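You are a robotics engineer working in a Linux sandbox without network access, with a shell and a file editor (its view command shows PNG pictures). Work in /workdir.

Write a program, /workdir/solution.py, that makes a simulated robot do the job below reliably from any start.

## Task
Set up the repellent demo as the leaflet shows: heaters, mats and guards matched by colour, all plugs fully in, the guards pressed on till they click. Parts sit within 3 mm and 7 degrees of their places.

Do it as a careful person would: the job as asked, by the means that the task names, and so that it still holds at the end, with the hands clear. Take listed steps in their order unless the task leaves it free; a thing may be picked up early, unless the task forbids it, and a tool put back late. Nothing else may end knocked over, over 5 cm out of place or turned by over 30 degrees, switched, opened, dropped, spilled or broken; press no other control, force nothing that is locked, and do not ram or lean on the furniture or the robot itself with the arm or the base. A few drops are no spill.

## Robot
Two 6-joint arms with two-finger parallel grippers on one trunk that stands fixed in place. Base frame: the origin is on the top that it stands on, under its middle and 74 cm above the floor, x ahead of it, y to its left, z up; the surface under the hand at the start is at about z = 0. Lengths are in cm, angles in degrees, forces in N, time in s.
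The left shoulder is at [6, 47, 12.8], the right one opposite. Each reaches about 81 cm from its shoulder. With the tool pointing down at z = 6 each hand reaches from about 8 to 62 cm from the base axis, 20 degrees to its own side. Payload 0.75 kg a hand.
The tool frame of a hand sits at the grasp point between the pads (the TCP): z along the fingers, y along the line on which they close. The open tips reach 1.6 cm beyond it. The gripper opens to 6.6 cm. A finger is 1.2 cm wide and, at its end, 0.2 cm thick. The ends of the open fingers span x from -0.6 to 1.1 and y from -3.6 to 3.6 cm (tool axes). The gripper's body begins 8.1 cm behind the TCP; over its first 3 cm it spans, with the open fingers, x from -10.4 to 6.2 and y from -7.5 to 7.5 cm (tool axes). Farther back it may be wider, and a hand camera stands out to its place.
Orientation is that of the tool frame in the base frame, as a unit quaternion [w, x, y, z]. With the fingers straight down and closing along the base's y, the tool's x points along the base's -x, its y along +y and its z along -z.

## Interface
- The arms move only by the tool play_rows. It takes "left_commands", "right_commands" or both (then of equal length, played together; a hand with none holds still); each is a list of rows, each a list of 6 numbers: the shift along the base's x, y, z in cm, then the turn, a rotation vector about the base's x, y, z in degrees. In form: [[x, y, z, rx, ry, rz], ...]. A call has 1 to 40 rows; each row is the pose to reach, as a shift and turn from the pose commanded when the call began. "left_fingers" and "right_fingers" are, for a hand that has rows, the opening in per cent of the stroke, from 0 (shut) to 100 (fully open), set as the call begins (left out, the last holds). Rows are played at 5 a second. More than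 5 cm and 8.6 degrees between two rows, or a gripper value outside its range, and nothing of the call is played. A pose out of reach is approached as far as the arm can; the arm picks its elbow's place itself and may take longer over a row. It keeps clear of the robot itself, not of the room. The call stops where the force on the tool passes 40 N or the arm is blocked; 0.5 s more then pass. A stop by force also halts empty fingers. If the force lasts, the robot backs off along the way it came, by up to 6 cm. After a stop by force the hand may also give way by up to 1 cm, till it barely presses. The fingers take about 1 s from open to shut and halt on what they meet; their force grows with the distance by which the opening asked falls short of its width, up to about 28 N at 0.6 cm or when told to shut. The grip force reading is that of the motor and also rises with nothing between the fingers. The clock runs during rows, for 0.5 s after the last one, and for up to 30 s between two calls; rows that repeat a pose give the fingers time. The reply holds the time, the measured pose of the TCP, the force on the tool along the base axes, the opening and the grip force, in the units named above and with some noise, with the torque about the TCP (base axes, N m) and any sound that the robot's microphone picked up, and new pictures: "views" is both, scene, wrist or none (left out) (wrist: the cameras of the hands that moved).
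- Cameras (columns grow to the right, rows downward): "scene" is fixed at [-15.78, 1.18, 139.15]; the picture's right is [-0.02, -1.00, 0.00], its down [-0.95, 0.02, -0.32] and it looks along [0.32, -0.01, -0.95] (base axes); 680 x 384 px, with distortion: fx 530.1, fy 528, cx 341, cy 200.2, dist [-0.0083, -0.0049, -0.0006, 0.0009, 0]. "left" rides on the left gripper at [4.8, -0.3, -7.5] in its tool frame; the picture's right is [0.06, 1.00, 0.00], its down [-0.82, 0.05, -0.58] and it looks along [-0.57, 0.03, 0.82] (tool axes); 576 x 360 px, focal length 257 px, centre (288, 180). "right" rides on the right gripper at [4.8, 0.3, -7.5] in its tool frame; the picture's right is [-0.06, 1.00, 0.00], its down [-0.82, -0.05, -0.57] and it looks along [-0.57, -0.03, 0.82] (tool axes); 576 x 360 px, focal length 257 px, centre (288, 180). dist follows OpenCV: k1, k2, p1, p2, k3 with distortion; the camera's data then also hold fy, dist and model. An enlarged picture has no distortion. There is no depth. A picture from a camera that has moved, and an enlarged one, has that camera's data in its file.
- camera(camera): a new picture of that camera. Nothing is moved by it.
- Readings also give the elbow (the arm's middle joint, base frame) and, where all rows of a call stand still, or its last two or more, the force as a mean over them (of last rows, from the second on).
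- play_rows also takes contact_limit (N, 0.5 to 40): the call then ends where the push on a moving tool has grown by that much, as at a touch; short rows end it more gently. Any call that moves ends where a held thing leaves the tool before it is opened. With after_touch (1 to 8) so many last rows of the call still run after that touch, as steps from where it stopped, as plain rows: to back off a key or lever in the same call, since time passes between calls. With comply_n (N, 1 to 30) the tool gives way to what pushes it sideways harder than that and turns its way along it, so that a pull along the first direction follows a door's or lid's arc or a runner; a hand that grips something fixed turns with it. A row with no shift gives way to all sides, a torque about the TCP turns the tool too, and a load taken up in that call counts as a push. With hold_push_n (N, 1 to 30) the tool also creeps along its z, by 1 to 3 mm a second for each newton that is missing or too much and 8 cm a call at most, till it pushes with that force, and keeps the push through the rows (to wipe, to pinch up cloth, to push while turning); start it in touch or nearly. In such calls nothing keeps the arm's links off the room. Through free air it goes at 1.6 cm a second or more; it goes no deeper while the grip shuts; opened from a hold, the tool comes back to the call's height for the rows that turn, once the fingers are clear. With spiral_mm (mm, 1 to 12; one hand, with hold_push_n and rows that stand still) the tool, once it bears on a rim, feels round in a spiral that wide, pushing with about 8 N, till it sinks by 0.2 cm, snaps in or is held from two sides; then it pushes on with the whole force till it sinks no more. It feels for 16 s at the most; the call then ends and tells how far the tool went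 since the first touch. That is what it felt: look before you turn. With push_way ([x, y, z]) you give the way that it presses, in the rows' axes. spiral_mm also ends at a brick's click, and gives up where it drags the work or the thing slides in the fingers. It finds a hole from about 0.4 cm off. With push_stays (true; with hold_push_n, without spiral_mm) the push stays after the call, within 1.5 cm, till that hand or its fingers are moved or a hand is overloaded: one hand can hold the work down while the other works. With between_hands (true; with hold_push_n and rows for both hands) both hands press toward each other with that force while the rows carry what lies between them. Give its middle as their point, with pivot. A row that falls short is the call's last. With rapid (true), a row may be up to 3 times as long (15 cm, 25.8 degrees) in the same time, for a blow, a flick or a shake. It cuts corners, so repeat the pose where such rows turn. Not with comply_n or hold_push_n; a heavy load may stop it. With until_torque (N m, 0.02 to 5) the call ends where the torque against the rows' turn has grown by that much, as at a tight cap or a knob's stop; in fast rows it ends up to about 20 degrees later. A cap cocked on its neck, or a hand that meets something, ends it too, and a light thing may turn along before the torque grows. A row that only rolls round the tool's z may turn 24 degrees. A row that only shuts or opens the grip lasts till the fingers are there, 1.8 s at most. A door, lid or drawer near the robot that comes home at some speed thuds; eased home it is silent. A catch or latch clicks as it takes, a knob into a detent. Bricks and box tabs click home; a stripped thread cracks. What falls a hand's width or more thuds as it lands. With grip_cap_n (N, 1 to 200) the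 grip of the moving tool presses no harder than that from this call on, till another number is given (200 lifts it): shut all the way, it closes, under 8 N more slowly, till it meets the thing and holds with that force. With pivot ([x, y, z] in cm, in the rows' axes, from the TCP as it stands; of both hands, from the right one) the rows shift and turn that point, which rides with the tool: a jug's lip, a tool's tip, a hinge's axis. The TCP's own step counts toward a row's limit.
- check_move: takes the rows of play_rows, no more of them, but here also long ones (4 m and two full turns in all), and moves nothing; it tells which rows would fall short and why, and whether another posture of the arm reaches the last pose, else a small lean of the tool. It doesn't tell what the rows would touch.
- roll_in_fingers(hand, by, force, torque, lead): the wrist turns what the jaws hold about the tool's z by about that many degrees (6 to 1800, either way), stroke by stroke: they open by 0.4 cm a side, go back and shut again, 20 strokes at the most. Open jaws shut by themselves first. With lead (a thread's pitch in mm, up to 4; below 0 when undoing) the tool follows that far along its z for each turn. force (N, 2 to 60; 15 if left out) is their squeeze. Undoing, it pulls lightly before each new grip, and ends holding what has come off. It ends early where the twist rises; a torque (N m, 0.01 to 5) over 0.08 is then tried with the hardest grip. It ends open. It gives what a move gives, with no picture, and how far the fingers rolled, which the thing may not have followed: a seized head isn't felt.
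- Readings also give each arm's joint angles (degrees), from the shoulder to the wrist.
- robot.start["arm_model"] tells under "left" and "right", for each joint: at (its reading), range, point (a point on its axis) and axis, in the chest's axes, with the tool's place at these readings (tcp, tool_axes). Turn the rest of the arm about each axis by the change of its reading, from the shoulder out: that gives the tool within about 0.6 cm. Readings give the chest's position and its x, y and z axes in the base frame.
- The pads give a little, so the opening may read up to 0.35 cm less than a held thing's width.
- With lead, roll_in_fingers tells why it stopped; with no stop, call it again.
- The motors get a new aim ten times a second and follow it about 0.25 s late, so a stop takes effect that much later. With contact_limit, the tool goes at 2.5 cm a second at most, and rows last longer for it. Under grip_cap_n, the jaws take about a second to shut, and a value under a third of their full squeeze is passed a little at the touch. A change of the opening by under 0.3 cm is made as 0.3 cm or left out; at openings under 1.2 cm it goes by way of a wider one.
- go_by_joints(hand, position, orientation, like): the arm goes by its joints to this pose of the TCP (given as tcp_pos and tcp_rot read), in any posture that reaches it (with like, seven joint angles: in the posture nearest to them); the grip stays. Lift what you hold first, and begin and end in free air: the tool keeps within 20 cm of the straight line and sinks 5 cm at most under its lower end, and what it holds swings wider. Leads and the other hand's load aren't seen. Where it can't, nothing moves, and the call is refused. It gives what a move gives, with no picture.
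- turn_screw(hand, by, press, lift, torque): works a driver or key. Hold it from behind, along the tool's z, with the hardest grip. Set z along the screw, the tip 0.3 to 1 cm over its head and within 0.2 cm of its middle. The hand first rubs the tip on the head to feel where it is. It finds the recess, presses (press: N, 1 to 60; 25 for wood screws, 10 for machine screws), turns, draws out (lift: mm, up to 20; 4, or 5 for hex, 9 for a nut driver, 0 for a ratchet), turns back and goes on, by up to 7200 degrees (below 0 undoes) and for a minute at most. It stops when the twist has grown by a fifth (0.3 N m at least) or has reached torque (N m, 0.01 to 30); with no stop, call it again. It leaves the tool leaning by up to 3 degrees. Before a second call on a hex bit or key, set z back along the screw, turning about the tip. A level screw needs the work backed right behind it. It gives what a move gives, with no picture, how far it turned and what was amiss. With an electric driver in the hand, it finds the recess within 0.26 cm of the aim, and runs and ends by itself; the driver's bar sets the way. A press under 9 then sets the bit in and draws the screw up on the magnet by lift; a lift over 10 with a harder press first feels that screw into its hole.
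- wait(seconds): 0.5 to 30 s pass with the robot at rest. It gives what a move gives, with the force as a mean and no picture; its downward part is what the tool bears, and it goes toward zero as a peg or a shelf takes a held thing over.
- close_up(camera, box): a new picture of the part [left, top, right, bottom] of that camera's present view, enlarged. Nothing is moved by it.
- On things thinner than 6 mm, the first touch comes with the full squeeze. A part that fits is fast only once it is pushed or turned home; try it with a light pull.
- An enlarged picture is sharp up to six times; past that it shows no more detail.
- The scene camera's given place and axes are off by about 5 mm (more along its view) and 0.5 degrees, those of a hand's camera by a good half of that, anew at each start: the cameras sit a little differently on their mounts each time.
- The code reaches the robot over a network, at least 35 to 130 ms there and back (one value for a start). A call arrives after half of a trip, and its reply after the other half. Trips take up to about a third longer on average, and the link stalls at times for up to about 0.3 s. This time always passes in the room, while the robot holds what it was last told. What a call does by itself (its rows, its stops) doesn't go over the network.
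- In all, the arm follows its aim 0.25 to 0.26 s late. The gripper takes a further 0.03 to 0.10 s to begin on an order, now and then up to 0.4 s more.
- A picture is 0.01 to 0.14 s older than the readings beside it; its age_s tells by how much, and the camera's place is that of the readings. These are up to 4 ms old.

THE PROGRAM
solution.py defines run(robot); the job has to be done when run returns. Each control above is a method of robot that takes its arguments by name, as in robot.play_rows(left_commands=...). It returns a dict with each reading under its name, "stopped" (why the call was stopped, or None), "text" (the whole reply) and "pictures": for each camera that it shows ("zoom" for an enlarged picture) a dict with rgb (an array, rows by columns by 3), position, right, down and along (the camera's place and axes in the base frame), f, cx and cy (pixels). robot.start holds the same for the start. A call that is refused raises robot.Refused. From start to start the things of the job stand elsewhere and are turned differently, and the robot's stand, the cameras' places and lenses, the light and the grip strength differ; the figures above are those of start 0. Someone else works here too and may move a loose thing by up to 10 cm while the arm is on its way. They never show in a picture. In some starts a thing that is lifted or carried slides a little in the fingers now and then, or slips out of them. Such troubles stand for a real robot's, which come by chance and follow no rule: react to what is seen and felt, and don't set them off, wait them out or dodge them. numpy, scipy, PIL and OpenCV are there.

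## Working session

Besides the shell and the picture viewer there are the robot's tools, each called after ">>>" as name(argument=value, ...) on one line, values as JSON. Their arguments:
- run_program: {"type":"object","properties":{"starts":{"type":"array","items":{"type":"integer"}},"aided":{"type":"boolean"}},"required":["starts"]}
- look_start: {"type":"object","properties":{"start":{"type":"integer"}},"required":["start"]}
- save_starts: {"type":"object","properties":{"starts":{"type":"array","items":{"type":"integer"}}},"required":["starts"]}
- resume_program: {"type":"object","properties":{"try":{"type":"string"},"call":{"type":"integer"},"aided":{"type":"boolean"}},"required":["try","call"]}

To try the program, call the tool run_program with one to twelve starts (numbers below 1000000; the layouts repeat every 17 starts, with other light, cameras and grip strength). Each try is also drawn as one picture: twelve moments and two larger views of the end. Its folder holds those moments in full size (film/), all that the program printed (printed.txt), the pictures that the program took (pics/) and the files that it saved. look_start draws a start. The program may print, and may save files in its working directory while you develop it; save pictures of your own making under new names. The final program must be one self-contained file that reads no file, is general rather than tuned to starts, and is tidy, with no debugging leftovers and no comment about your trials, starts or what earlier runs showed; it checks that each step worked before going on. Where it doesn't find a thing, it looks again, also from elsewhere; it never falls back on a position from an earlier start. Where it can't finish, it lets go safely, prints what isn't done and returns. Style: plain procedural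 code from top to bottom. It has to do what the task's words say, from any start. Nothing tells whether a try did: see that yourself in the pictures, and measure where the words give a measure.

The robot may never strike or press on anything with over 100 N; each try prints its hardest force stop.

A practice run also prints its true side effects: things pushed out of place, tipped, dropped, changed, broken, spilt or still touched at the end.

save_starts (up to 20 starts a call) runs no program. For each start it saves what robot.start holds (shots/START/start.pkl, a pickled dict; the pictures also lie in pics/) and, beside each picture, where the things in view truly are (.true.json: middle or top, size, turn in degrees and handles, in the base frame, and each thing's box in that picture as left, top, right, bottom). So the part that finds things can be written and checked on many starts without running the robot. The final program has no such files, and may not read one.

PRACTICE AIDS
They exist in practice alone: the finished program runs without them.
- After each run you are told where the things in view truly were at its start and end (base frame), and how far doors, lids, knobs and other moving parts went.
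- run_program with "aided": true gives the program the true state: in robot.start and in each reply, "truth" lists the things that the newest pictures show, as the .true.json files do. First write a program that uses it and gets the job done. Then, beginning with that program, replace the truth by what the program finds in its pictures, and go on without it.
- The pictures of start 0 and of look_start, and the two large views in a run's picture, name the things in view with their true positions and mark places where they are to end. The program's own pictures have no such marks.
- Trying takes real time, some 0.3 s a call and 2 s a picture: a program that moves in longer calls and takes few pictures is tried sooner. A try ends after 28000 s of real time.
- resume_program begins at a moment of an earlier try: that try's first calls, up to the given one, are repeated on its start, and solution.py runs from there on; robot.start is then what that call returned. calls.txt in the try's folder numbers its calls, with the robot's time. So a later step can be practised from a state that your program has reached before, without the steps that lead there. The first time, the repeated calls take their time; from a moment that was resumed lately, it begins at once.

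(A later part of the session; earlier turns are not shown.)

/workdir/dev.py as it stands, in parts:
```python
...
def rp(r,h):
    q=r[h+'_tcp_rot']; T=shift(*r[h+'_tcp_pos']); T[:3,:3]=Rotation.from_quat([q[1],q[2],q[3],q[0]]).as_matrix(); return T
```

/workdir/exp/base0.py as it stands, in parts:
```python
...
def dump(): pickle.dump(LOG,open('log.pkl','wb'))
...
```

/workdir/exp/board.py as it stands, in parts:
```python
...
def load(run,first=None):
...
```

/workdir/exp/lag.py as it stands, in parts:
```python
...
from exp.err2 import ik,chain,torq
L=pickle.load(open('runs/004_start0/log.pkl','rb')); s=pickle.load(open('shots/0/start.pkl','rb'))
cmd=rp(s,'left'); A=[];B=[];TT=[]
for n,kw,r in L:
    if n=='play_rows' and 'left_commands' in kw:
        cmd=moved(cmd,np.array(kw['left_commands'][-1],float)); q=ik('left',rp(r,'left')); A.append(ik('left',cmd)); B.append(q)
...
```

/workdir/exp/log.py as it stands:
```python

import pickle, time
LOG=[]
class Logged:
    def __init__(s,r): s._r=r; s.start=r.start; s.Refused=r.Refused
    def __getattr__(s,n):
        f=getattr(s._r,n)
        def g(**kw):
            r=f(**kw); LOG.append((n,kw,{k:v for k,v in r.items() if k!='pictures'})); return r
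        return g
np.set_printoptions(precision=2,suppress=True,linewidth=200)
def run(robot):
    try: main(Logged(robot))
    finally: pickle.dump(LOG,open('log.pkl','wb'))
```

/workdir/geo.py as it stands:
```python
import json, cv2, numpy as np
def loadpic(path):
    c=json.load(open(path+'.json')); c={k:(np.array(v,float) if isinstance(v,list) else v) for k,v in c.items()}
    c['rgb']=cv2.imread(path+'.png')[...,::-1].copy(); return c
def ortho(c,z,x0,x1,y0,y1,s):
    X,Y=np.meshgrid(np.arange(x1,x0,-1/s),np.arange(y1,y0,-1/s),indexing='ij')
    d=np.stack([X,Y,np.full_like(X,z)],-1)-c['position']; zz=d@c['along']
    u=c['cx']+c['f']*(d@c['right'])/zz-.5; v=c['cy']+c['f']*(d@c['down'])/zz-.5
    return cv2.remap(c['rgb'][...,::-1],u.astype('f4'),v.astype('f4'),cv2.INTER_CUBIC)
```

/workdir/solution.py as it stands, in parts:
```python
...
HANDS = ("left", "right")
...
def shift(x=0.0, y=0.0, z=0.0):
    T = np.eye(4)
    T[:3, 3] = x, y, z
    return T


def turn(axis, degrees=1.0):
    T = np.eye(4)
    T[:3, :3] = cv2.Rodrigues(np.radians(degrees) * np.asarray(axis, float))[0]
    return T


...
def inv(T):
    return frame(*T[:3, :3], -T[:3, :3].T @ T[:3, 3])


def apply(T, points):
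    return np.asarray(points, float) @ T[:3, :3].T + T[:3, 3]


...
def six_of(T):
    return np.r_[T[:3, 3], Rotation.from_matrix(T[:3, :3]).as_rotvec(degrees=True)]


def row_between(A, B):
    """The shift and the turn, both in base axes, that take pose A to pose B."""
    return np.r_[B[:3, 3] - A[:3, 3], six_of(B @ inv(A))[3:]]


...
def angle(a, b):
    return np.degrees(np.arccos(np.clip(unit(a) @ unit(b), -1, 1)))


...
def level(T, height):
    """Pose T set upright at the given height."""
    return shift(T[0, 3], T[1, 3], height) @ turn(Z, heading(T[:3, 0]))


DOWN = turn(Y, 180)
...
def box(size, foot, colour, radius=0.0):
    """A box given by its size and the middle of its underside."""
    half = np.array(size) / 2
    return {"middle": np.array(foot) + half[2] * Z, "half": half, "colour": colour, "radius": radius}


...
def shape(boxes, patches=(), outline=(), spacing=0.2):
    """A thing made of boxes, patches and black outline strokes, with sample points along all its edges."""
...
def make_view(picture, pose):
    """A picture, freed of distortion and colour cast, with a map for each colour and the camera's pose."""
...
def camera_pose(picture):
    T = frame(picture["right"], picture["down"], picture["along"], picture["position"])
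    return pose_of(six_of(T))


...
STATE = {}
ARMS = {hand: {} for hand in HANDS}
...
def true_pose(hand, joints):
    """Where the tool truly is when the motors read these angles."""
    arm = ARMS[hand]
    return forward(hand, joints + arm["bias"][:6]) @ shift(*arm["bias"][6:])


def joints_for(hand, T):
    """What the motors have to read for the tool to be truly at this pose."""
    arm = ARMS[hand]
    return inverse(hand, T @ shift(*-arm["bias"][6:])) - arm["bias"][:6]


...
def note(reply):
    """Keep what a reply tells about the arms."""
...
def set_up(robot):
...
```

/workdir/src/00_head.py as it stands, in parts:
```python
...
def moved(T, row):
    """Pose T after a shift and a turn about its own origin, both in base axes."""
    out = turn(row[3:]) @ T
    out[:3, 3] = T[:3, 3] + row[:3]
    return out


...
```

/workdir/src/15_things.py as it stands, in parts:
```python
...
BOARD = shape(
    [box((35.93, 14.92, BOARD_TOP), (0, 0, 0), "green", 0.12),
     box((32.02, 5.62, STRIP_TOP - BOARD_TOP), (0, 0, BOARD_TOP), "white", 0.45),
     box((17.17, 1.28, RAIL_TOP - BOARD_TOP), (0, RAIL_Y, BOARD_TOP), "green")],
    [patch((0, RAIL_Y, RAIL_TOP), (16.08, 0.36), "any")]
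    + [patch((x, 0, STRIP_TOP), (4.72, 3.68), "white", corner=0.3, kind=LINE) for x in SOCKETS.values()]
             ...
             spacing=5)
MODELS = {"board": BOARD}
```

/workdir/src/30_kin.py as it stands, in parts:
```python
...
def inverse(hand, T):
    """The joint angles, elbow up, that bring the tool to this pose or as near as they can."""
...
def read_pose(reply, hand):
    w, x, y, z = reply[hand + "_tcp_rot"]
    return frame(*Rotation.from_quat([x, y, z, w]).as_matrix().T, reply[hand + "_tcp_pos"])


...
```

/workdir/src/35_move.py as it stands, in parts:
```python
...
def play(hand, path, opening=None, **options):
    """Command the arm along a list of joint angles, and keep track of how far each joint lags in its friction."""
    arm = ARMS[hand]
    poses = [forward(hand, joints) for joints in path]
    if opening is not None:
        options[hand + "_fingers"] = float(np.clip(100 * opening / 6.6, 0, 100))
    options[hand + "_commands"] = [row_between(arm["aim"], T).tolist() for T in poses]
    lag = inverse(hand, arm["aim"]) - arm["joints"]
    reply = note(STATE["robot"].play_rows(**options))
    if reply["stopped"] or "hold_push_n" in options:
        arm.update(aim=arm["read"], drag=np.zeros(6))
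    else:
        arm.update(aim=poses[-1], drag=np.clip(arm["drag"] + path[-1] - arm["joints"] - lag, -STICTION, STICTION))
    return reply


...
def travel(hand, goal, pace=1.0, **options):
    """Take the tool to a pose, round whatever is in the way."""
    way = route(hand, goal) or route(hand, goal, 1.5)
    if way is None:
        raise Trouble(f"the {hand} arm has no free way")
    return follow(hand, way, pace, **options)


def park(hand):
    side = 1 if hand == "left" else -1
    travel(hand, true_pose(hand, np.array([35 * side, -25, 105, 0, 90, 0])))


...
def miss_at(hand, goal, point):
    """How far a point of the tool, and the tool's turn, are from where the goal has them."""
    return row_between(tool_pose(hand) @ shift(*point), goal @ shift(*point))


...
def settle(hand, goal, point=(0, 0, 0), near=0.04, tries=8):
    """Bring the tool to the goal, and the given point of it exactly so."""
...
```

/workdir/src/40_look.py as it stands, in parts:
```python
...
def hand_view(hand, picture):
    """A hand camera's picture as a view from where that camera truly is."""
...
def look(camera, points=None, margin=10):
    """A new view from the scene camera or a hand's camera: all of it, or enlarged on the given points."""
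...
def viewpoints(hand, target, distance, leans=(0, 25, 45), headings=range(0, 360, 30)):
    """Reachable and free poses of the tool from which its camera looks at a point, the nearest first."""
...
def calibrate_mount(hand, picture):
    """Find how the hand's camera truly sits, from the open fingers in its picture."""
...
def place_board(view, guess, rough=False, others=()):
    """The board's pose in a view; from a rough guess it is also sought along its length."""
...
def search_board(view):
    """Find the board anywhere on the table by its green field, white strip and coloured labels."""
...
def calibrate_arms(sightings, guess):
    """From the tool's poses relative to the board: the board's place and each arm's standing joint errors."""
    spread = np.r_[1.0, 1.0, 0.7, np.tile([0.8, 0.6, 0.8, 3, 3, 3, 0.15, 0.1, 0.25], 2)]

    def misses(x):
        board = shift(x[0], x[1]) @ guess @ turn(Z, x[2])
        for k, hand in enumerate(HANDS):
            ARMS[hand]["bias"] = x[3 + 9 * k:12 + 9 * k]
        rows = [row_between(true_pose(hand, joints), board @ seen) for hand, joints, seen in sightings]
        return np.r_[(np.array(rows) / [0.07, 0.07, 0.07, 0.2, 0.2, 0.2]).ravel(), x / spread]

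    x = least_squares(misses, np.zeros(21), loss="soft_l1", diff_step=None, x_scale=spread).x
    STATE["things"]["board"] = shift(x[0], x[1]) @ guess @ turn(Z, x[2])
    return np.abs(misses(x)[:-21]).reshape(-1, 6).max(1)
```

```bash
cd /workdir && cat >> src/40_look.py <<'E'


def calibrate():
    """Find the board, and learn from it how the arms and the scene camera truly stand."""
    robot, things = STATE["robot"], STATE["things"]
    things["unseen"] = np.eye(4)
    for hand in HANDS:
        calibrate_mount(hand, robot.start["pictures"][hand])
        park(hand)
    picture = robot.camera(camera="scene")["pictures"]["scene"]
    STATE["scene"] = make_view(picture, camera_pose(picture))
    guess = level(search_board(STATE["scene"])["pose"], 0)
    sightings = []
    for hand, side in zip(HANDS, (-1, 1)):
        choices = [T for x, distance in ((5, 24), (8, 29), (3, 31))
                   for T in viewpoints(hand, apply(guess, (side * x, -1, 3)), distance, (10, 30, 45), range(0, 360, 20))]
        visited, mine = [ARMS[hand]["joints"]], []
        while choices and len(mine) < 6 and len(visited) < 12:
            novelty = [min(np.linalg.norm((joints_for(hand, T) - q) * [1, 1, 1, 1, 1, 0.5]) for q in visited) for T in choices]
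            travel(hand, choices.pop(np.argmax(novelty)))
            note(robot.wait(seconds=0.5))
            visited.append(ARMS[hand]["joints"])
            picture = robot.camera(camera=hand)["pictures"][hand]
            calibrate_mount(hand, picture)
            view = hand_view(hand, picture)
            found = place_board(view, guess, rough=True)
            if found["share"] > 0.75:
                mine.append((ARMS[hand]["joints"], inv(found["pose"]) @ view["pose"]))
                calibrate_arms(sightings + [(hand, *m) for m in mine], guess)
        sightings += [(hand, *m) for m in mine]
        park(hand)
    STATE["misses"] = calibrate_arms(sightings, guess)
    view = look("scene", apply(things["board"], BOARD["point"]), 15)
    found = place_board(view, things["board"], rough=True)
    STATE["scene"]["pose"] = things["board"] @ inv(found["pose"]) @ view["pose"]
    del things["unseen"]
E
python3 - <<'E'
s=open('/workdir/src/40_look.py').read()
s=s.replace('''true_pose(hand, joints), board @ seen) for hand''','''true_pose(hand, joints), board @ seen @ inv(ARMS[hand]["eye"])) for hand''')
s=s.replace("From the tool's poses relative","From the hand cameras' poses relative")
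open('/workdir/src/40_look.py','w').write(s)
s=open('/workdir/src/15_things.py').read()
s=s.replace('''MODELS = {"board": BOARD}''','''UNSEEN = shape([box((70, 140, 11), (25, 0, 0), "any"), box((30, 80, 27), (67, 0, 0), "any")], spacing=50)
MODELS = {"board": BOARD, "unseen": UNSEEN}''')
open('/workdir/src/15_things.py','w').write(s)
E
cat > exp/e5.py <<'E'
SHOTS=[]
def shot(hand,tag,target,dist,leans,n,size):
    V=viewpoints(hand,target,dist,leans,range(0,360,15)); seen=[]
    for k in range(n):
        if not V: break
        nov=[min([angle((T@ARMS[hand]['eye'])[:3,2],d) for d in seen]+[180]) for T in V]
        T=V.pop(int(np.argmax(nov))); seen.append((T@ARMS[hand]['eye'])[:3,2])
        try: travel(hand,T)
        except Trouble as e: print(tag,e); continue
        v=look(hand,np.array(target)+size*np.array(list(itertools.product((-1,1),repeat=3))),5)
        SHOTS.append((tag,hand,{k:(x.astype('f2') if k=='rgb' else x) for k,x in v.items() if k not in('maps','light')}))
def main(robot):
    set_up(robot); t=time.time()
    calibrate(); print('cal',time.time()-t,six_of(STATE['things']['board']),STATE['misses'])
    for h in HANDS: print(h,ARMS[h]['bias'],six_of(ARMS[h]['mount']),ARMS[h]['mount_share'])
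    r=robot.camera(camera='scene'); print('scene corr',row_between(camera_pose(r['pictures']['scene']),STATE['scene']['pose']))
    tr={t['name']:t for t in r['truth']}
    for n,t in tr.items():
        z=t['foot_top_z']; sz=t['size'] if t['tilt']<20 else [max(t['size'])]*3
        MODELS[n]=shape([box((sz[0],sz[1],z[1]-z[0]),(0,0,z[0]),'any')],spacing=5); STATE['things'][n]=shift(*t['centre'][:2])@turn(Z,t['yaw'])
    try:
        for hand in HANDS:
            for n,t in tr.items():
                c=np.array(t['centre'])
                if (c[1]>0)!=(hand=='left') or n=='leaflet': continue
                if 'heater' in n: shot(hand,n,c,14,(20,50,70),3,3)
                elif 'guard' in n: shot(hand,n,c,13,(30,60),3,2)
                elif 'cover' in n: shot(hand,n,c,14,(20,50,65,75),5,2.2)
                elif n=='rose repellent mat': shot(hand,n,c,18,(25,50),3,5)
                elif 'holder' in n: shot(hand,n,c+[0,0,3],27,(25,50),3,9)
            shot(hand,'leaflet',np.array(tr['leaflet']['centre']),42,(50,65,80),2,20)
            shot(hand,'mast',np.array([0,0,25]),35,(80,90),1,30)
            b=STATE['things']['board']; rng=np.random.default_rng(0); s=-1 if hand=='left' else 1
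            for k in range(4):
                T=shift(*apply(b,(s*rng.uniform(3,12),0,14)))@turn(Z,90*-s*-1+rng.uniform(-5,5))@turn(Y,-30)@DOWN
                try: travel(hand,T)
                except Trouble as e: print(e); continue
                m0=miss_at(hand,T,(0,0,3)); n0=len(LOG); m1=settle(hand,T,(0,0,3)); print('settle',m0,len(LOG)-n0,m1)
                for j in range(4):
                    T=shift(*rng.normal(0,.1,2),-.5)@T; n0=len(LOG); m1=settle(hand,T,(0,0,3)); print('   ',len(LOG)-n0,m1)
            park(hand)
    finally:
        pickle.dump((SHOTS,tr,STATE['things']['board']),open('shots.pkl','wb'))
E
cat src/*.py exp/e5.py exp/log.py > solution.py
```

```text
(no output)
```

>>> run_program(starts=[5,2], aided=true)

```text
start 5: the program crashed; ended at 191 s after 76 calls; force stops 0; side effects: none; picture: runs/007_start5/film.png
truly, at the start (base frame, cm): lemon repellent mat middle [40.3, -40.3, 3.3], turned -85.0 degrees; iris repellent mat middle [39.3, -29.4, 3.3], turned -85.0 degrees; rose repellent mat middle [39.8, -34.9, 3.3], turned -85.0 degrees; scent card middle [46.1, -34.3, 6.7], turned -85.0 degrees; lemon heater middle [16.0, 23.2, 2.2], turned -91.0 degrees; lemon guard middle [10.2, -21.4, 0.9], turned -47.0 degrees; iris heater middle [44.8, 18.3, 2.2], turned -149.0 degrees; iris guard middle [19.6, -31.4, 0.9], turned -180.0 degrees; rose heater middle [27.5, 34.5, 3.7], turned -90.0 degrees; rose guard middle [19.4, -6.6, 0.9], turned -32.0 degrees; plug holder middle [32.0, 30.0, 1.2], turned -90.0 degrees; leaflet middle [65.2, 3.4, 13.3], turned -104.0 degrees; mat holder middle [42.6, -34.6, 1.3], turned -85.0 degrees
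truly, at the end (base frame, cm): lemon repellent mat middle [40.3, -40.3, 3.3], turned -85.0 degrees; iris repellent mat middle [39.3, -29.4, 3.3], turned -85.0 degrees; rose repellent mat middle [39.8, -34.9, 3.3], turned -85.0 degrees; scent card middle [46.1, -34.3, 6.7], turned -85.0 degrees; lemon heater middle [16.0, 23.2, 2.2], turned -91.0 degrees; lemon guard middle [10.2, -21.4, 0.9], turned -47.0 degrees; iris heater middle [44.8, 18.3, 2.2], turned -149.0 degrees; iris guard middle [19.6, -31.4, 0.9], turned -180.0 degrees; rose heater middle [27.5, 34.5, 3.7], turned -90.0 degrees; rose guard middle [19.4, -6.6, 0.9], turned -32.0 degrees; socket cover middle [47.0, 40.4, 1.8], turned -112.0 degrees; plug holder middle [32.0, 30.0, 1.2], turned -90.0 degrees; leaflet middle [65.2, 3.4, 13.3], turned -104.0 degrees; mat holder middle [42.6, -34.6, 1.3], turned -85.0 degrees
cal 86.3057632446289 [ 31.88  -0.33   0.    -0.    -0.   -90.95] [1.62 3.14 1.79 0.78 1.91 1.36 1.48 1.12 1.54 0.79 0.78 1.15]
left [-0.65  0.11 -0.6  -0.12 -0.79  0.53  0.1  -0.02  0.1 ] [-0.3  -0.07  0.31 -0.05  0.02  0.07] 0.9998077131122307
right [-0.26  0.11 -0.09 -0.77  1.91 -2.29  0.05  0.08 -0.01] [ 0.05 -0.2   0.03  0.01  0.    0.08] 0.9996619494598094
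scene corr [-0.58  0.61 -0.07  0.34 -0.27 -0.44]
Traceback (most recent call last):
  File "solution.py", line 899, in run
    try: main(Logged(robot))
         ~~~~^^^^^^^^^^^^^^^
  File "solution.py", line 874, in main
    shot(hand,'leaflet',np.array(tr['leaflet']['centre']),42,(50,65,80),2,20)
                                 ~~^^^^^^^^^^^
KeyError: 'leaflet'

start 2: the program crashed; ended at 132 s after 52 calls; force stops 0; side effects: none; picture: runs/007_start2/film.png
truly, at the start (base frame, cm): lemon repellent mat middle [35.8, -50.2, 3.3], turned -113.0 degrees; iris repellent mat middle [40.0, -40.1, 3.3], turned -113.0 degrees; rose repellent mat middle [37.9, -45.2, 3.3], turned -113.0 degrees; scent card middle [43.7, -47.6, 6.7], turned -113.0 degrees; lemon heater middle [11.8, 2.7, 2.2], turned 71.0 degrees; lemon guard middle [26.4, -38.0, 1.5], turned -87.0 degrees; iris heater middle [53.2, 21.5, 2.2], turned -131.0 degrees; iris guard middle [26.7, -59.0, 0.9], turned -44.0 degrees; rose heater middle [37.8, 27.8, 2.2], turned 142.0 degrees; rose guard middle [9.6, -31.0, 0.9], turned -9.0 degrees; socket cover middle [26.2, -9.9, 2.6], turned -28.0 degrees; plug holder middle [32.0, 15.0, 1.2], turned -90.0 degrees; leaflet middle [56.1, -10.1, 13.3], turned -87.0 degrees; mat holder middle [40.5, -46.2, 1.3], turned -113.0 degrees
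truly, at the end (base frame, cm): lemon repellent mat middle [35.8, -50.2, 3.3], turned -113.0 degrees; iris repellent mat middle [40.0, -40.1, 3.3], turned -113.0 degrees; rose repellent mat middle [37.9, -45.2, 3.3], turned -113.0 degrees; scent card middle [43.7, -47.6, 6.7], turned -113.0 degrees; lemon heater middle [11.8, 2.7, 2.2], turned 71.0 degrees; lemon guard middle [26.4, -38.0, 1.5], turned -87.0 degrees; iris heater middle [53.2, 21.5, 2.2], turned -131.0 degrees; iris guard middle [26.7, -59.0, 0.9], turned -44.0 degrees; rose heater middle [37.8, 27.8, 2.2], turned 142.0 degrees; rose guard middle [9.6, -31.0, 0.9], turned -9.0 degrees; socket cover middle [26.2, -9.9, 2.6], turned -28.0 degrees; mat holder middle [40.5, -46.2, 1.3], turned -113.0 degrees
cal 93.6208426952362 [ 32.47 -15.26   0.     0.     0.   -89.92] [3.01 0.82 2.57 0.9  0.58 0.66 1.6  2.78 3.06 1.63 3.04 1.67]
left [ 0.41 -0.07 -0.46 -1.66 -1.02 -2.3   0.09 -0.01  0.01] [-0.12  0.01  0.38 -0.08 -0.01  0.13] 0.9998618960895409
right [ 0.46  0.19 -0.42 -2.04 -0.18 -3.31  0.09  0.12 -0.01] [-0.25  0.32 -0.1  -0.08 -0.02  0.18] 0.9971967421216411
scene corr [ 0.39 -0.5   0.26  0.51 -0.49  0.22]
Traceback (most recent call last):
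  File "solution.py", line 899, in run
    try: main(Logged(robot))
         ~~~~^^^^^^^^^^^^^^^
  File "solution.py", line 874, in main
    shot(hand,'leaflet',np.array(tr['leaflet']['centre']),42,(50,65,80),2,20)
                                 ~~^^^^^^^^^^^
KeyError: 'leaflet'
```

```bash
cd /workdir && python3 - <<'E'
s=open('exp/e5.py').read()
s=s.replace("tr={t['name']:t for t in r['truth']}","tr={t['name']:t for q in [robot.start]+[l[2] for l in LOG] for t in q.get('truth',[])}")
s=s.replace("            shot(hand,'leaflet'","            if 'leaflet' in tr: shot(hand,'leaflet'")
open('exp/e5.py','w').write(s)
E
cat src/*.py exp/e5.py exp/log.py > solution.py; nproc; free -g
```

```text
2
               total        used        free      shared  buff/cache   available
Mem:               3           0           3           0           0           3
Swap:              0           0           0
```

>>> run_program(starts=[5,2], aided=true)

```text
start 5: the program ran to its end; ended at 523 s after 417 calls; force stops 1, the hardest at 55 N; side effects: none; picture: runs/008_start5/film.png
truly, at the start (base frame, cm): lemon repellent mat middle [40.3, -40.3, 3.3], turned -85.0 degrees; iris repellent mat middle [39.3, -29.4, 3.3], turned -85.0 degrees; rose repellent mat middle [39.8, -34.9, 3.3], turned -85.0 degrees; scent card middle [46.1, -34.3, 6.7], turned -85.0 degrees; lemon heater middle [16.0, 23.2, 2.2], turned -91.0 degrees; lemon guard middle [10.2, -21.4, 0.9], turned -47.0 degrees; iris heater middle [44.8, 18.3, 2.2], turned -149.0 degrees; iris guard middle [19.6, -31.4, 0.9], turned -180.0 degrees; rose heater middle [27.5, 34.5, 3.7], turned -90.0 degrees; rose guard middle [19.4, -6.6, 0.9], turned -32.0 degrees; plug holder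 middle [32.0, 30.0, 1.2], turned -90.0 degrees; leaflet middle [65.2, 3.4, 13.3], turned -104.0 degrees; mat holder middle [42.6, -34.6, 1.3], turned -85.0 degrees
truly, at the end (base frame, cm): lemon repellent mat middle [40.3, -40.3, 3.3], turned -85.0 degrees; iris repellent mat middle [39.3, -29.4, 3.3], turned -85.0 degrees; rose repellent mat middle [39.8, -34.9, 3.3], turned -85.0 degrees; scent card middle [46.1, -34.3, 6.7], turned -85.0 degrees; lemon heater middle [16.0, 23.2, 2.2], turned -91.0 degrees; lemon guard middle [10.2, -21.4, 0.9], turned -47.0 degrees; iris heater middle [44.8, 18.3, 2.2], turned -149.0 degrees; iris guard middle [19.6, -31.4, 0.9], turned -180.0 degrees; rose heater middle [27.5, 34.5, 3.7], turned -90.0 degrees; rose guard middle [19.4, -6.6, 0.9], turned -32.0 degrees; socket cover middle [47.0, 40.4, 1.8], turned -112.0 degrees; plug holder middle [32.0, 30.0, 1.2], turned -90.0 degrees; mat holder middle [42.6, -34.6, 1.3], turned -85.0 degrees
] [-0.25  0.11  0.35 -0.08  0.01  0.12] 0.9997119912124552
right [-0.28  0.14 -0.05 -0.77  1.88 -2.26  0.06  0.08 -0.04] [-0.1  -0.19  0.01 -0.03  0.01  0.14] 0.9994544209946341
scene corr [-0.57  0.62 -0.07  0.34 -0.27 -0.48]
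settle [ 0.1  -0.23  0.73 -0.35 -2.6  -0.58] 8 [-0.04 -0.06 -0.09  0.37  0.11 -0.39]
    8 [-0.02 -0.01  0.03 -0.48 -0.23  0.13]
    8 [-0.21  0.06 -0.07  0.28  0.73 -0.31]
    4 [ 0.03  0.02  0.    0.07 -0.42  0.33]
    8 [ 0.05  0.01 -0.02 -0.08  0.39  0.2 ]
settle [ 0.03  0.01  0.58 -0.28 -0.3  -0.18] 8 [ 0.06 -0.06  0.07  0.48  0.11 -0.13]
    8 [ 0.16 -0.13  0.17 -0.28 -0.37  0.17]
    5 [ 0.01  0.01  0.07 -0.2  -0.38 -0.16]
    7 [ 0.03 -0.   -0.04 -0.25  0.37 -0.2 ]
    8 [ 0.09 -0.15  0.31 -0.78 -0.16  0.21]
settle [ 0.02 -0.11 -0.25  0.45  0.16 -0.09] 3 [ 0.01  0.    0.02 -0.2  -0.16 -0.08]
    8 [ 0.    0.02  0.05  0.75 -1.14  0.67]
    7 [-0.01 -0.   -0.03 -0.3  -0.34  0.14]
    8 [-0.01  0.16 -0.35  0.31  0.59 -0.38]
    8 [-0.08  0.04 -0.01  0.09 -0.44  0.07]
settle [-0.02  0.36  0.51 -0.4  -0.61  0.25] 8 [-0.04  0.03 -0.03  0.36  0.67 -0.27]
    3 [-0.03  0.01  0.04  0.03 -0.15 -0.22]
    8 [-0.01 -0.02 -0.01  0.02 -0.06  0.09]
    7 [ 0.    0.   -0.02 -0.24 -0.35 -0.08]
    8 [ 0.    0.09 -0.03 -0.25 -0.46  0.11]
leaflet the right arm was stopped: stopped in row 13 (right hand): the force on the tool passed its limit at 55 N (the readings are from after the stop); the commanded pose is now the measured one
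settle [ 0.22  0.54 -0.38  4.33 -0.62 -0.09] 8 [-0.04  0.09 -0.05 -0.04  0.02 -0.13]
    8 [-0.13 -0.12 -0.01  0.21  0.03  0.12]
    8 [ 0.15  0.01 -0.19 -0.24 -0.19 -0.05]
    8 [-0.02 -0.04 -0.03  0.08 -0.39 -0.02]
    8 [ 0.04  0.12  0.19  0.5  -0.38  0.14]
settle [-0.68  0.71  0.16  4.49 -0.6   1.06] 8 [0.01 0.09 0.05 0.33 0.23 0.13]
    8 [-0.   -0.01 -0.05  0.8   1.01  0.69]
    8 [ 0.01 -0.06 -0.02 -0.1  -0.04 -0.15]
    8 [-0.    0.08 -0.03  0.72 -0.55 -0.36]
    8 [-0.04 -0.04  0.02  0.5  -0.23  0.04]
settle [-0.84  0.94 -0.87  3.41  0.19  0.95] 8 [-0.05 -0.03 -0.07  0.13  0.    0.1 ]
    8 [-0.02  0.04  0.05  0.52 -0.28  0.1 ]
    8 [ 0.11  0.02  0.11  0.34 -0.51 -0.41]
    8 [ 0.06 -0.01  0.04  0.24 -0.26 -0.44]
    8 [ 0.15  0.09  0.36  0.03 -0.29 -0.39]
settle [-0.68  0.45 -0.17  4.01  0.1   0.93] 8 [-0.01  0.12 -0.11 -0.05  0.22  0.18]
    8 [-0.03 -0.02  0.08  0.01  0.13  0.14]
    3 [ 0.02  0.03  0.02 -0.08  0.36  0.19]
    8 [0.04 0.03 0.03 0.23 0.05 0.02]
    8 [ 0.09  0.06  0.13  0.28 -0.2  -0.06]

start 2: the program ran to its end; ended at 542 s after 408 calls; force stops 0; side effects: none; picture: runs/008_start2/film.png
truly, at the start (base frame, cm): lemon repellent mat middle [35.8, -50.2, 3.3], turned -113.0 degrees; iris repellent mat middle [40.0, -40.1, 3.3], turned -113.0 degrees; rose repellent mat middle [37.9, -45.2, 3.3], turned -113.0 degrees; scent card middle [43.7, -47.6, 6.7], turned -113.0 degrees; lemon heater middle [11.8, 2.7, 2.2], turned 71.0 degrees; lemon guard middle [26.4, -38.0, 1.5], turned -87.0 degrees; iris heater middle [53.2, 21.5, 2.2], turned -131.0 degrees; iris guard middle [26.7, -59.0, 0.9], turned -44.0 degrees; rose heater middle [37.8, 27.8, 2.2], turned 142.0 degrees; rose guard middle [9.6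, -31.0, 0.9], turned -9.0 degrees; socket cover middle [26.2, -9.9, 2.6], turned -28.0 degrees; plug holder middle [32.0, 15.0, 1.2], turned -90.0 degrees; leaflet middle [56.1, -10.1, 13.3], turned -87.0 degrees; mat holder middle [40.5, -46.2, 1.3], turned -113.0 degrees
truly, at the end (base frame, cm): lemon repellent mat middle [35.8, -50.2, 3.3], turned -113.0 degrees; iris repellent mat middle [40.0, -40.1, 3.3], turned -113.0 degrees; rose repellent mat middle [37.9, -45.2, 3.3], turned -113.0 degrees; scent card middle [43.7, -47.6, 6.7], turned -113.0 degrees; lemon heater middle [11.8, 2.7, 2.2], turned 71.0 degrees; lemon guard middle [26.4, -38.0, 1.5], turned -87.0 degrees; iris heater middle [53.2, 21.5, 2.2], turned -131.0 degrees; iris guard middle [26.7, -59.0, 0.9], turned -44.0 degrees; rose heater middle [37.8, 27.8, 2.2], turned 142.0 degrees; rose guard middle [9.6, -31.0, 0.9], turned -9.0 degrees; socket cover middle [26.2, -9.9, 2.6], turned -28.0 degrees; mat holder middle [40.5, -46.2, 1.3], turned -113.0 degrees
l 93.46558904647827 [ 32.49 -15.25   0.     0.     0.   -89.96] [2.89 0.73 1.84 1.04 0.92 0.58 1.28 2.91 2.45 2.52 3.1  2.1 ]
left [ 0.47 -0.07 -0.46 -1.72 -0.98 -2.26  0.1  -0.01  0.01] [-0.07 -0.09  0.38 -0.08 -0.    0.11] 0.9998838437310454
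right [ 0.45  0.23 -0.54 -2.   -0.11 -3.25  0.09  0.12  0.03] [-0.24  0.32 -0.13 -0.05 -0.02  0.14] 0.9991907461178886
scene corr [ 0.39 -0.49  0.26  0.52 -0.49  0.19]
settle [-0.45 -0.37  0.66 -0.37 -3.2  -0.63] 8 [-0.06  0.12 -0.27  0.5   0.45 -0.21]
    8 [ 0.02 -0.12  0.01 -0.19 -0.04  0.24]
    8 [-0.03 -0.02 -0.04  0.22  0.12 -0.09]
    8 [ 0.09  0.07 -0.01 -0.12  0.04  0.17]
    8 [-0.    0.01 -0.02 -0.48 -0.24 -0.27]
settle [-0.01 -0.05  0.73 -0.81 -0.71 -0.18] 8 [ 0.12 -0.   -0.04  0.24  0.18 -0.36]
    8 [ 0.04 -0.08  0.01 -0.63 -0.42  0.32]
    2 [-0.02  0.01  0.06 -0.29 -0.19 -0.03]
    8 [ 0.04 -0.04  0.15 -0.46 -0.29  0.14]
    8 [-0.1   0.25 -0.36  0.3   0.11  0.17]
settle [-0.02 -0.03 -0.19  0.14 -0.52 -0.11] 8 [-0.05  0.   -0.02 -0.06  0.28  0.  ]
    8 [ 0.06 -0.08 -0.24 -0.56  0.61 -0.1 ]
    8 [-0.    0.03 -0.02  0.32 -0.32  0.5 ]
    8 [ 0.03 -0.09  0.24 -0.26 -0.04 -0.11]
    8 [-0.02  0.04  0.12 -0.1   0.1  -0.18]
settle [ 0.23 -0.01  1.06 -1.07 -0.9   0.14] 6 [ 0.   -0.01  0.01  0.39  0.06 -0.21]
    4 [-0.01  0.   -0.02  0.11 -0.25 -0.48]
    8 [-0.09  0.05 -0.25  0.29  0.22 -0.04]
    8 [ 0.05  0.07 -0.03  0.18 -0.42  0.28]
    5 [ 0.    0.04 -0.   -0.23 -0.24 -0.04]
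settle [ 0.1   0.21 -0.63 -0.76 -0.84  0.15] 7 [ 0.02  0.01 -0.01 -0.02  0.1   0.02]
    8 [ 0.08 -0.09  0.06 -0.04 -0.18 -0.25]
    8 [ 0.01 -0.02 -0.    0.32  0.68  0.27]
    8 [-0.14 -0.05 -0.02  0.04 -0.06  0.14]
    8 [-0.01 -0.03  0.1   0.1  -0.39 -0.31]
settle [-0.09  0.01  0.49  0.2  -0.92  0.01] 2 [-0.02  0.02 -0.04  0.26  0.15 -0.18]
    8 [ 0.08  0.02  0.08  0.35  0.37 -0.09]
    8 [ 0.14 -0.07  0.03 -0.26  0.11 -0.03]
    6 [ 0.01  0.    0.06  0.2  -0.26 -0.06]
    8 [ 0.16 -0.    0.03 -0.06  0.05  0.4 ]
settle [ 0.23  0.33 -0.35 -0.39  0.14 -0.04] 8 [-0.17 -0.    0.    0.2   0.48  0.21]
    1 [ 0.03  0.    0.05  0.28  0.29 -0.13]
    8 [-0.12 -0.02 -0.07  0.14  0.01 -0.04]
    5 [ 0.01  0.01 -0.06 -0.45 -0.44  0.05]
    8 [-0.1  -0.08 -0.03 -0.01  0.22 -0.31]
settle [-0.41 -0.08  0.3   0.36 -0.34  0.17] 5 [ 0.01  0.01 -0.03  0.02  0.18  0.15]
    6 [ 0.    0.01  0.07  0.25 -0.4   0.05]
    8 [ 0.02  0.05  0.17  0.17  0.03 -0.04]
    2 [ 0.01  0.01  0.05  0.25 -0.51 -0.29]
    8 [ 0.18 -0.02  0.08  0.29  0.1   0.25]
```

```bash
cd /workdir && cat > exp/replay.py <<'E'
from dev import *
def replay(run,start=None):
    """yield (i,hand,kw,reply,cmd joints path,joints before,after)"""
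    class R: pass
    R.start=pickle.load(open('shots/0/start.pkl','rb')); set_up(R)
    L=pickle.load(open(run+'/log.pkl','rb')); out=[]
    s=start or R.start; aim={h:read_pose(s,h) for h in HANDS}; q={h:inverse(h,aim[h]) for h in HANDS}
    for i,(n,kw,r) in enumerate(L):
        if n=='play_rows':
            h='left' if 'left_commands' in kw else 'right'
            P=[moved(aim[h],np.array(x)) for x in kw[h+'_commands']]; a0=inverse(h,aim[h])
            q1=inverse(h,read_pose(r,h)); out.append(dict(i=i,h=h,kw=kw,r=r,a0=a0,path=[inverse(h,T) for T in P],q0=q[h],q1=q1))
            aim[h]=read_pose(r,h) if r['stopped'] else P[-1]
        for h in HANDS:
            if h+'_tcp_pos' in r: q[h]=inverse(h,read_pose(r,h))
    return out
E
cat > tmp/t.py <<'E'
from exp.replay import *
O=replay('runs/008_start5',pickle.load(open('shots/5/start.pkl','rb')))
for k,o in enumerate(O):
    if o['r']['stopped']:
        print(o['r']['text'][:900]); print(o['a0'],o['q0']); print(np.array(o['path'][8:16]),o['q1'])
k0=[k for k,o in enumerate(O) if len(o['path'])==1][0]
for o in O[k0+9:k0+34]: print(o['h'][0],len(o['path']),'cmd',o['path'][-1]-o['a0'],'got',o['q1']-o['q0'],'lag',o['path'][-1]-o['q1'])
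E
./py tmp/t.py
```

```text
t: 382.8
left_tcp_pos: [22.7, 58.93, 26.65]
left_tcp_rot: [0.095, -0.304, 0.947, 0.033]
left_ft_force: [-0.8, 0.0, -0.3]
left_wrist_torque: [0.0, 0.02, 0.01]
left_gripper_width: 6.6
left_gripper_force: 0.0
left_joint angles: [-35.2, -36.2, 0.0, 115.3, -0.3, 89.5, 0.3]
left_elbow: [-4.51, 39.59, 40.49]
right_tcp_pos: [49.4, -30.92, 9.01]
right_tcp_rot: [-0.154, 0.982, -0.108, 0.02]
right_ft_force: [3.1, 1.5, -4.2]
right_wrist_torque: [0.03, -0.16, 0.06]
right_gripper_width: 6.6
right_gripper_force: 0.1
right_joint angles: [13.5, 18.9, 0.0, 93.2, 18.2, 60.9, -161.9]
right_elbow: [20.9, -43.4, 39.3]
right joints allow a turn about the tool's z of: [330.0, -10.0]
chest position: [-0.01, -0.01, 12.79]
chest axes: [[1.0, 0.0001, 0.0], [-0.0001, 1.0, 0.0], [0.0, 0.0, 1.0]]
stops so far: 1, the hardest at 55 N
stopped in row 13 (right hand): the force on the tool passed its limit at 55 N (the re
[ 62.61  32.24  39.23 -30.58  84.99  29.  ] [  10.4    52.29   35.46   -6.07  101.42 -174.7 ]
[[ 78.04  32.93  48.24 -42.23  75.11  82.24]
 [ 78.01  36.    48.1  -42.23  75.18  82.19]
 [ 77.97  39.07  47.96 -42.23  75.26  82.14]
 [ 77.93  42.13  47.81 -42.23  75.33  82.09]
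 [ 77.9   45.2   47.67 -42.23  75.4   82.04]] [  13.55   30.12   81.88   18.2    60.87 -161.82]
l 1 cmd [-0.04  0.54 -0.76 -0.18  0.3   0.36] got [-0.    0.77 -0.52  0.01  0.61  0.07] lag [-0.54  0.28 -0.11  0.75 -1.4  -0.38]
l 1 cmd [ 0.36 -0.   -0.18 -0.54 -0.    0.7 ] got [-0.04 -0.03  0.01 -0.31 -0.38  0.38] lag [-0.14  0.32 -0.29  0.52 -1.01 -0.05]
l 1 cmd [ 0.08 -0.   -0.2   0.27  0.57 -0.  ] got [ 0.35  0.08 -0.11 -0.4   0.59  1.09] lag [-0.41  0.24 -0.38  1.19 -1.03 -1.15]
l 1 cmd [ 0.26 -0.    0.   -0.44  0.1  -0.22] got [ 0.12  0.07 -0.32 -0.05  0.54 -0.53] lag [-0.27  0.17 -0.06  0.8  -1.47 -0.83]
l 1 cmd [-0.44  0.   -0.    0.6  -0.2  -0.72] got [ 0.07 -0.   -0.08 -0.05 -0.33 -0.26] lag [-0.77  0.17  0.01  1.46 -1.34 -1.3 ]
l 1 cmd [-0.46  0.   -0.    0.84  0.47 -0.46] got [-0.46 -0.03  0.07  1.07  0.17 -0.62] lag [-0.78  0.2  -0.06  1.22 -1.04 -1.13]
l 1 cmd [-0.   -0.    0.   -0.29 -0.53  0.31] got [-0.07  0.08 -0.15  0.05  0.03 -0.11] lag [-0.71  0.12  0.09  0.89 -1.6  -0.7 ]
l 1 cmd [-0.    0.45  1.38 -0.6  -1.17  0.71] got [-0.1   0.31  0.7  -0.42 -1.01  0.79] lag [-0.61  0.26  0.77  0.71 -1.76 -0.78]
l 1 cmd [ 0.15 -1.96  0.42 -0.27 -0.33  0.12] got [ 0.06  0.01  0.52 -0.34 -0.6   0.14] lag [-0.52 -1.7   0.67  0.77 -1.49 -0.79]
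l 1 cmd [ 0.04 -0.38  0.   -0.    0.31  0.  ] got [-0.05 -0.35  0.01  0.27  0.11 -0.46] lag [-0.42 -1.73  0.66  0.5  -1.3  -0.34]
l 1 cmd [ 0.08 -0.04  0.   -0.23 -0.    0.36] got [ 0.01 -0.08  0.03 -0.54  0.14  0.85] lag [-0.36 -1.69  0.63  0.81 -1.43 -0.82]
l 1 cmd [ 0.09 -0.    0.21  0.18 -0.54 -0.32] got [ 0.09 -0.03  0.16 -0.05 -0.12  0.  ] lag [-0.35 -1.66  0.67  1.05 -1.86 -1.14]
l 1 cmd [ 0.05 -0.    0.    0.06 -0.22 -0.16] got [ 0.05 -0.09  0.13 -0.13 -0.2  -0.34] lag [-0.35 -1.57  0.55  1.24 -1.88 -0.96]
l 1 cmd [-0.31 -0.   -0.8   0.5   0.   -0.  ] got [-0.03 -0.05 -0.13  0.51 -0.24 -0.12] lag [-0.63 -1.52 -0.12  1.22 -1.64 -0.84]
l 1 cmd [-0.09  0.    1.05 -0.2  -0.35  0.05] got [-0.1   0.    0.08  0.18 -0.49 -0.07] lag [-0.63 -1.52  0.86  0.84 -1.5  -0.73]
l 1 cmd [ 0.45  2.23  0.3  -0.52  0.18  0.69] got [ 0.03  0.24  0.82 -0.63 -0.18  0.7 ] lag [-0.21  0.46  0.34  0.95 -1.14 -0.73]
l 1 cmd [ 0.25  0.27 -0.77 -0.17  0.21  0.2 ] got [ 0.22  0.49 -0.33 -0.1   0.37  0.05] lag [-0.17  0.23 -0.11  0.88 -1.31 -0.58]
l 1 cmd [ 0.27 -0.   -0.15 -0.66 -0.    0.79] got [ 0.23 -0.   -0.12 -0.5  -0.12  0.76] lag [-0.12  0.23 -0.14  0.72 -1.18 -0.55]
l 1 cmd [-0.29  0.   -0.34  0.55  0.55 -0.75] got [ 0.04  0.07 -0.37  0.06  0.67 -0.04] lag [-0.45  0.17 -0.11  1.21 -1.3  -1.26]
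l 1 cmd [-0.37  0.57  1.39  0.2  -1.47 -0.21] got [-0.15  0.27  0.83  0.28 -1.26 -0.39] lag [-0.66  0.47  0.46  1.13 -1.51 -1.08]
l 1 cmd [-0.22 -0.   -0.81 -0.15 -0.    0.3 ] got [-0.37  0.11  0.04  0.1  -0.16 -0.28] lag [-0.51  0.36 -0.39  0.89 -1.35 -0.5 ]
l 1 cmd [ 0.41 -0.   -0.09 -0.87 -0.    1.08] got [ 0.08  0.03 -0.24 -0.51  0.09  1.06] lag [-0.18  0.33 -0.24  0.53 -1.44 -0.48]
l 1 cmd [ 0.12 -0.    0.    0.22  0.   -0.67] got [ 0.16  0.19 -0.43  0.02  0.19 -0.53] lag [-0.22  0.14  0.19  0.73 -1.63 -0.62]
l 1 cmd [-0.27 -1.9   0.68  0.31 -0.1  -0.24] got [ 0.01 -0.1   0.2   0.11 -0.29 -0.3 ] lag [-0.5  -1.66  0.67  0.93 -1.43 -0.56]
l 1 cmd [-0.11 -0.26  0.24  0.23  0.37  0.25] got [0.04 0.03 0.06 0.05 0.44 0.26] lag [-0.65 -1.95  0.86  1.11 -1.5  -0.57]
```

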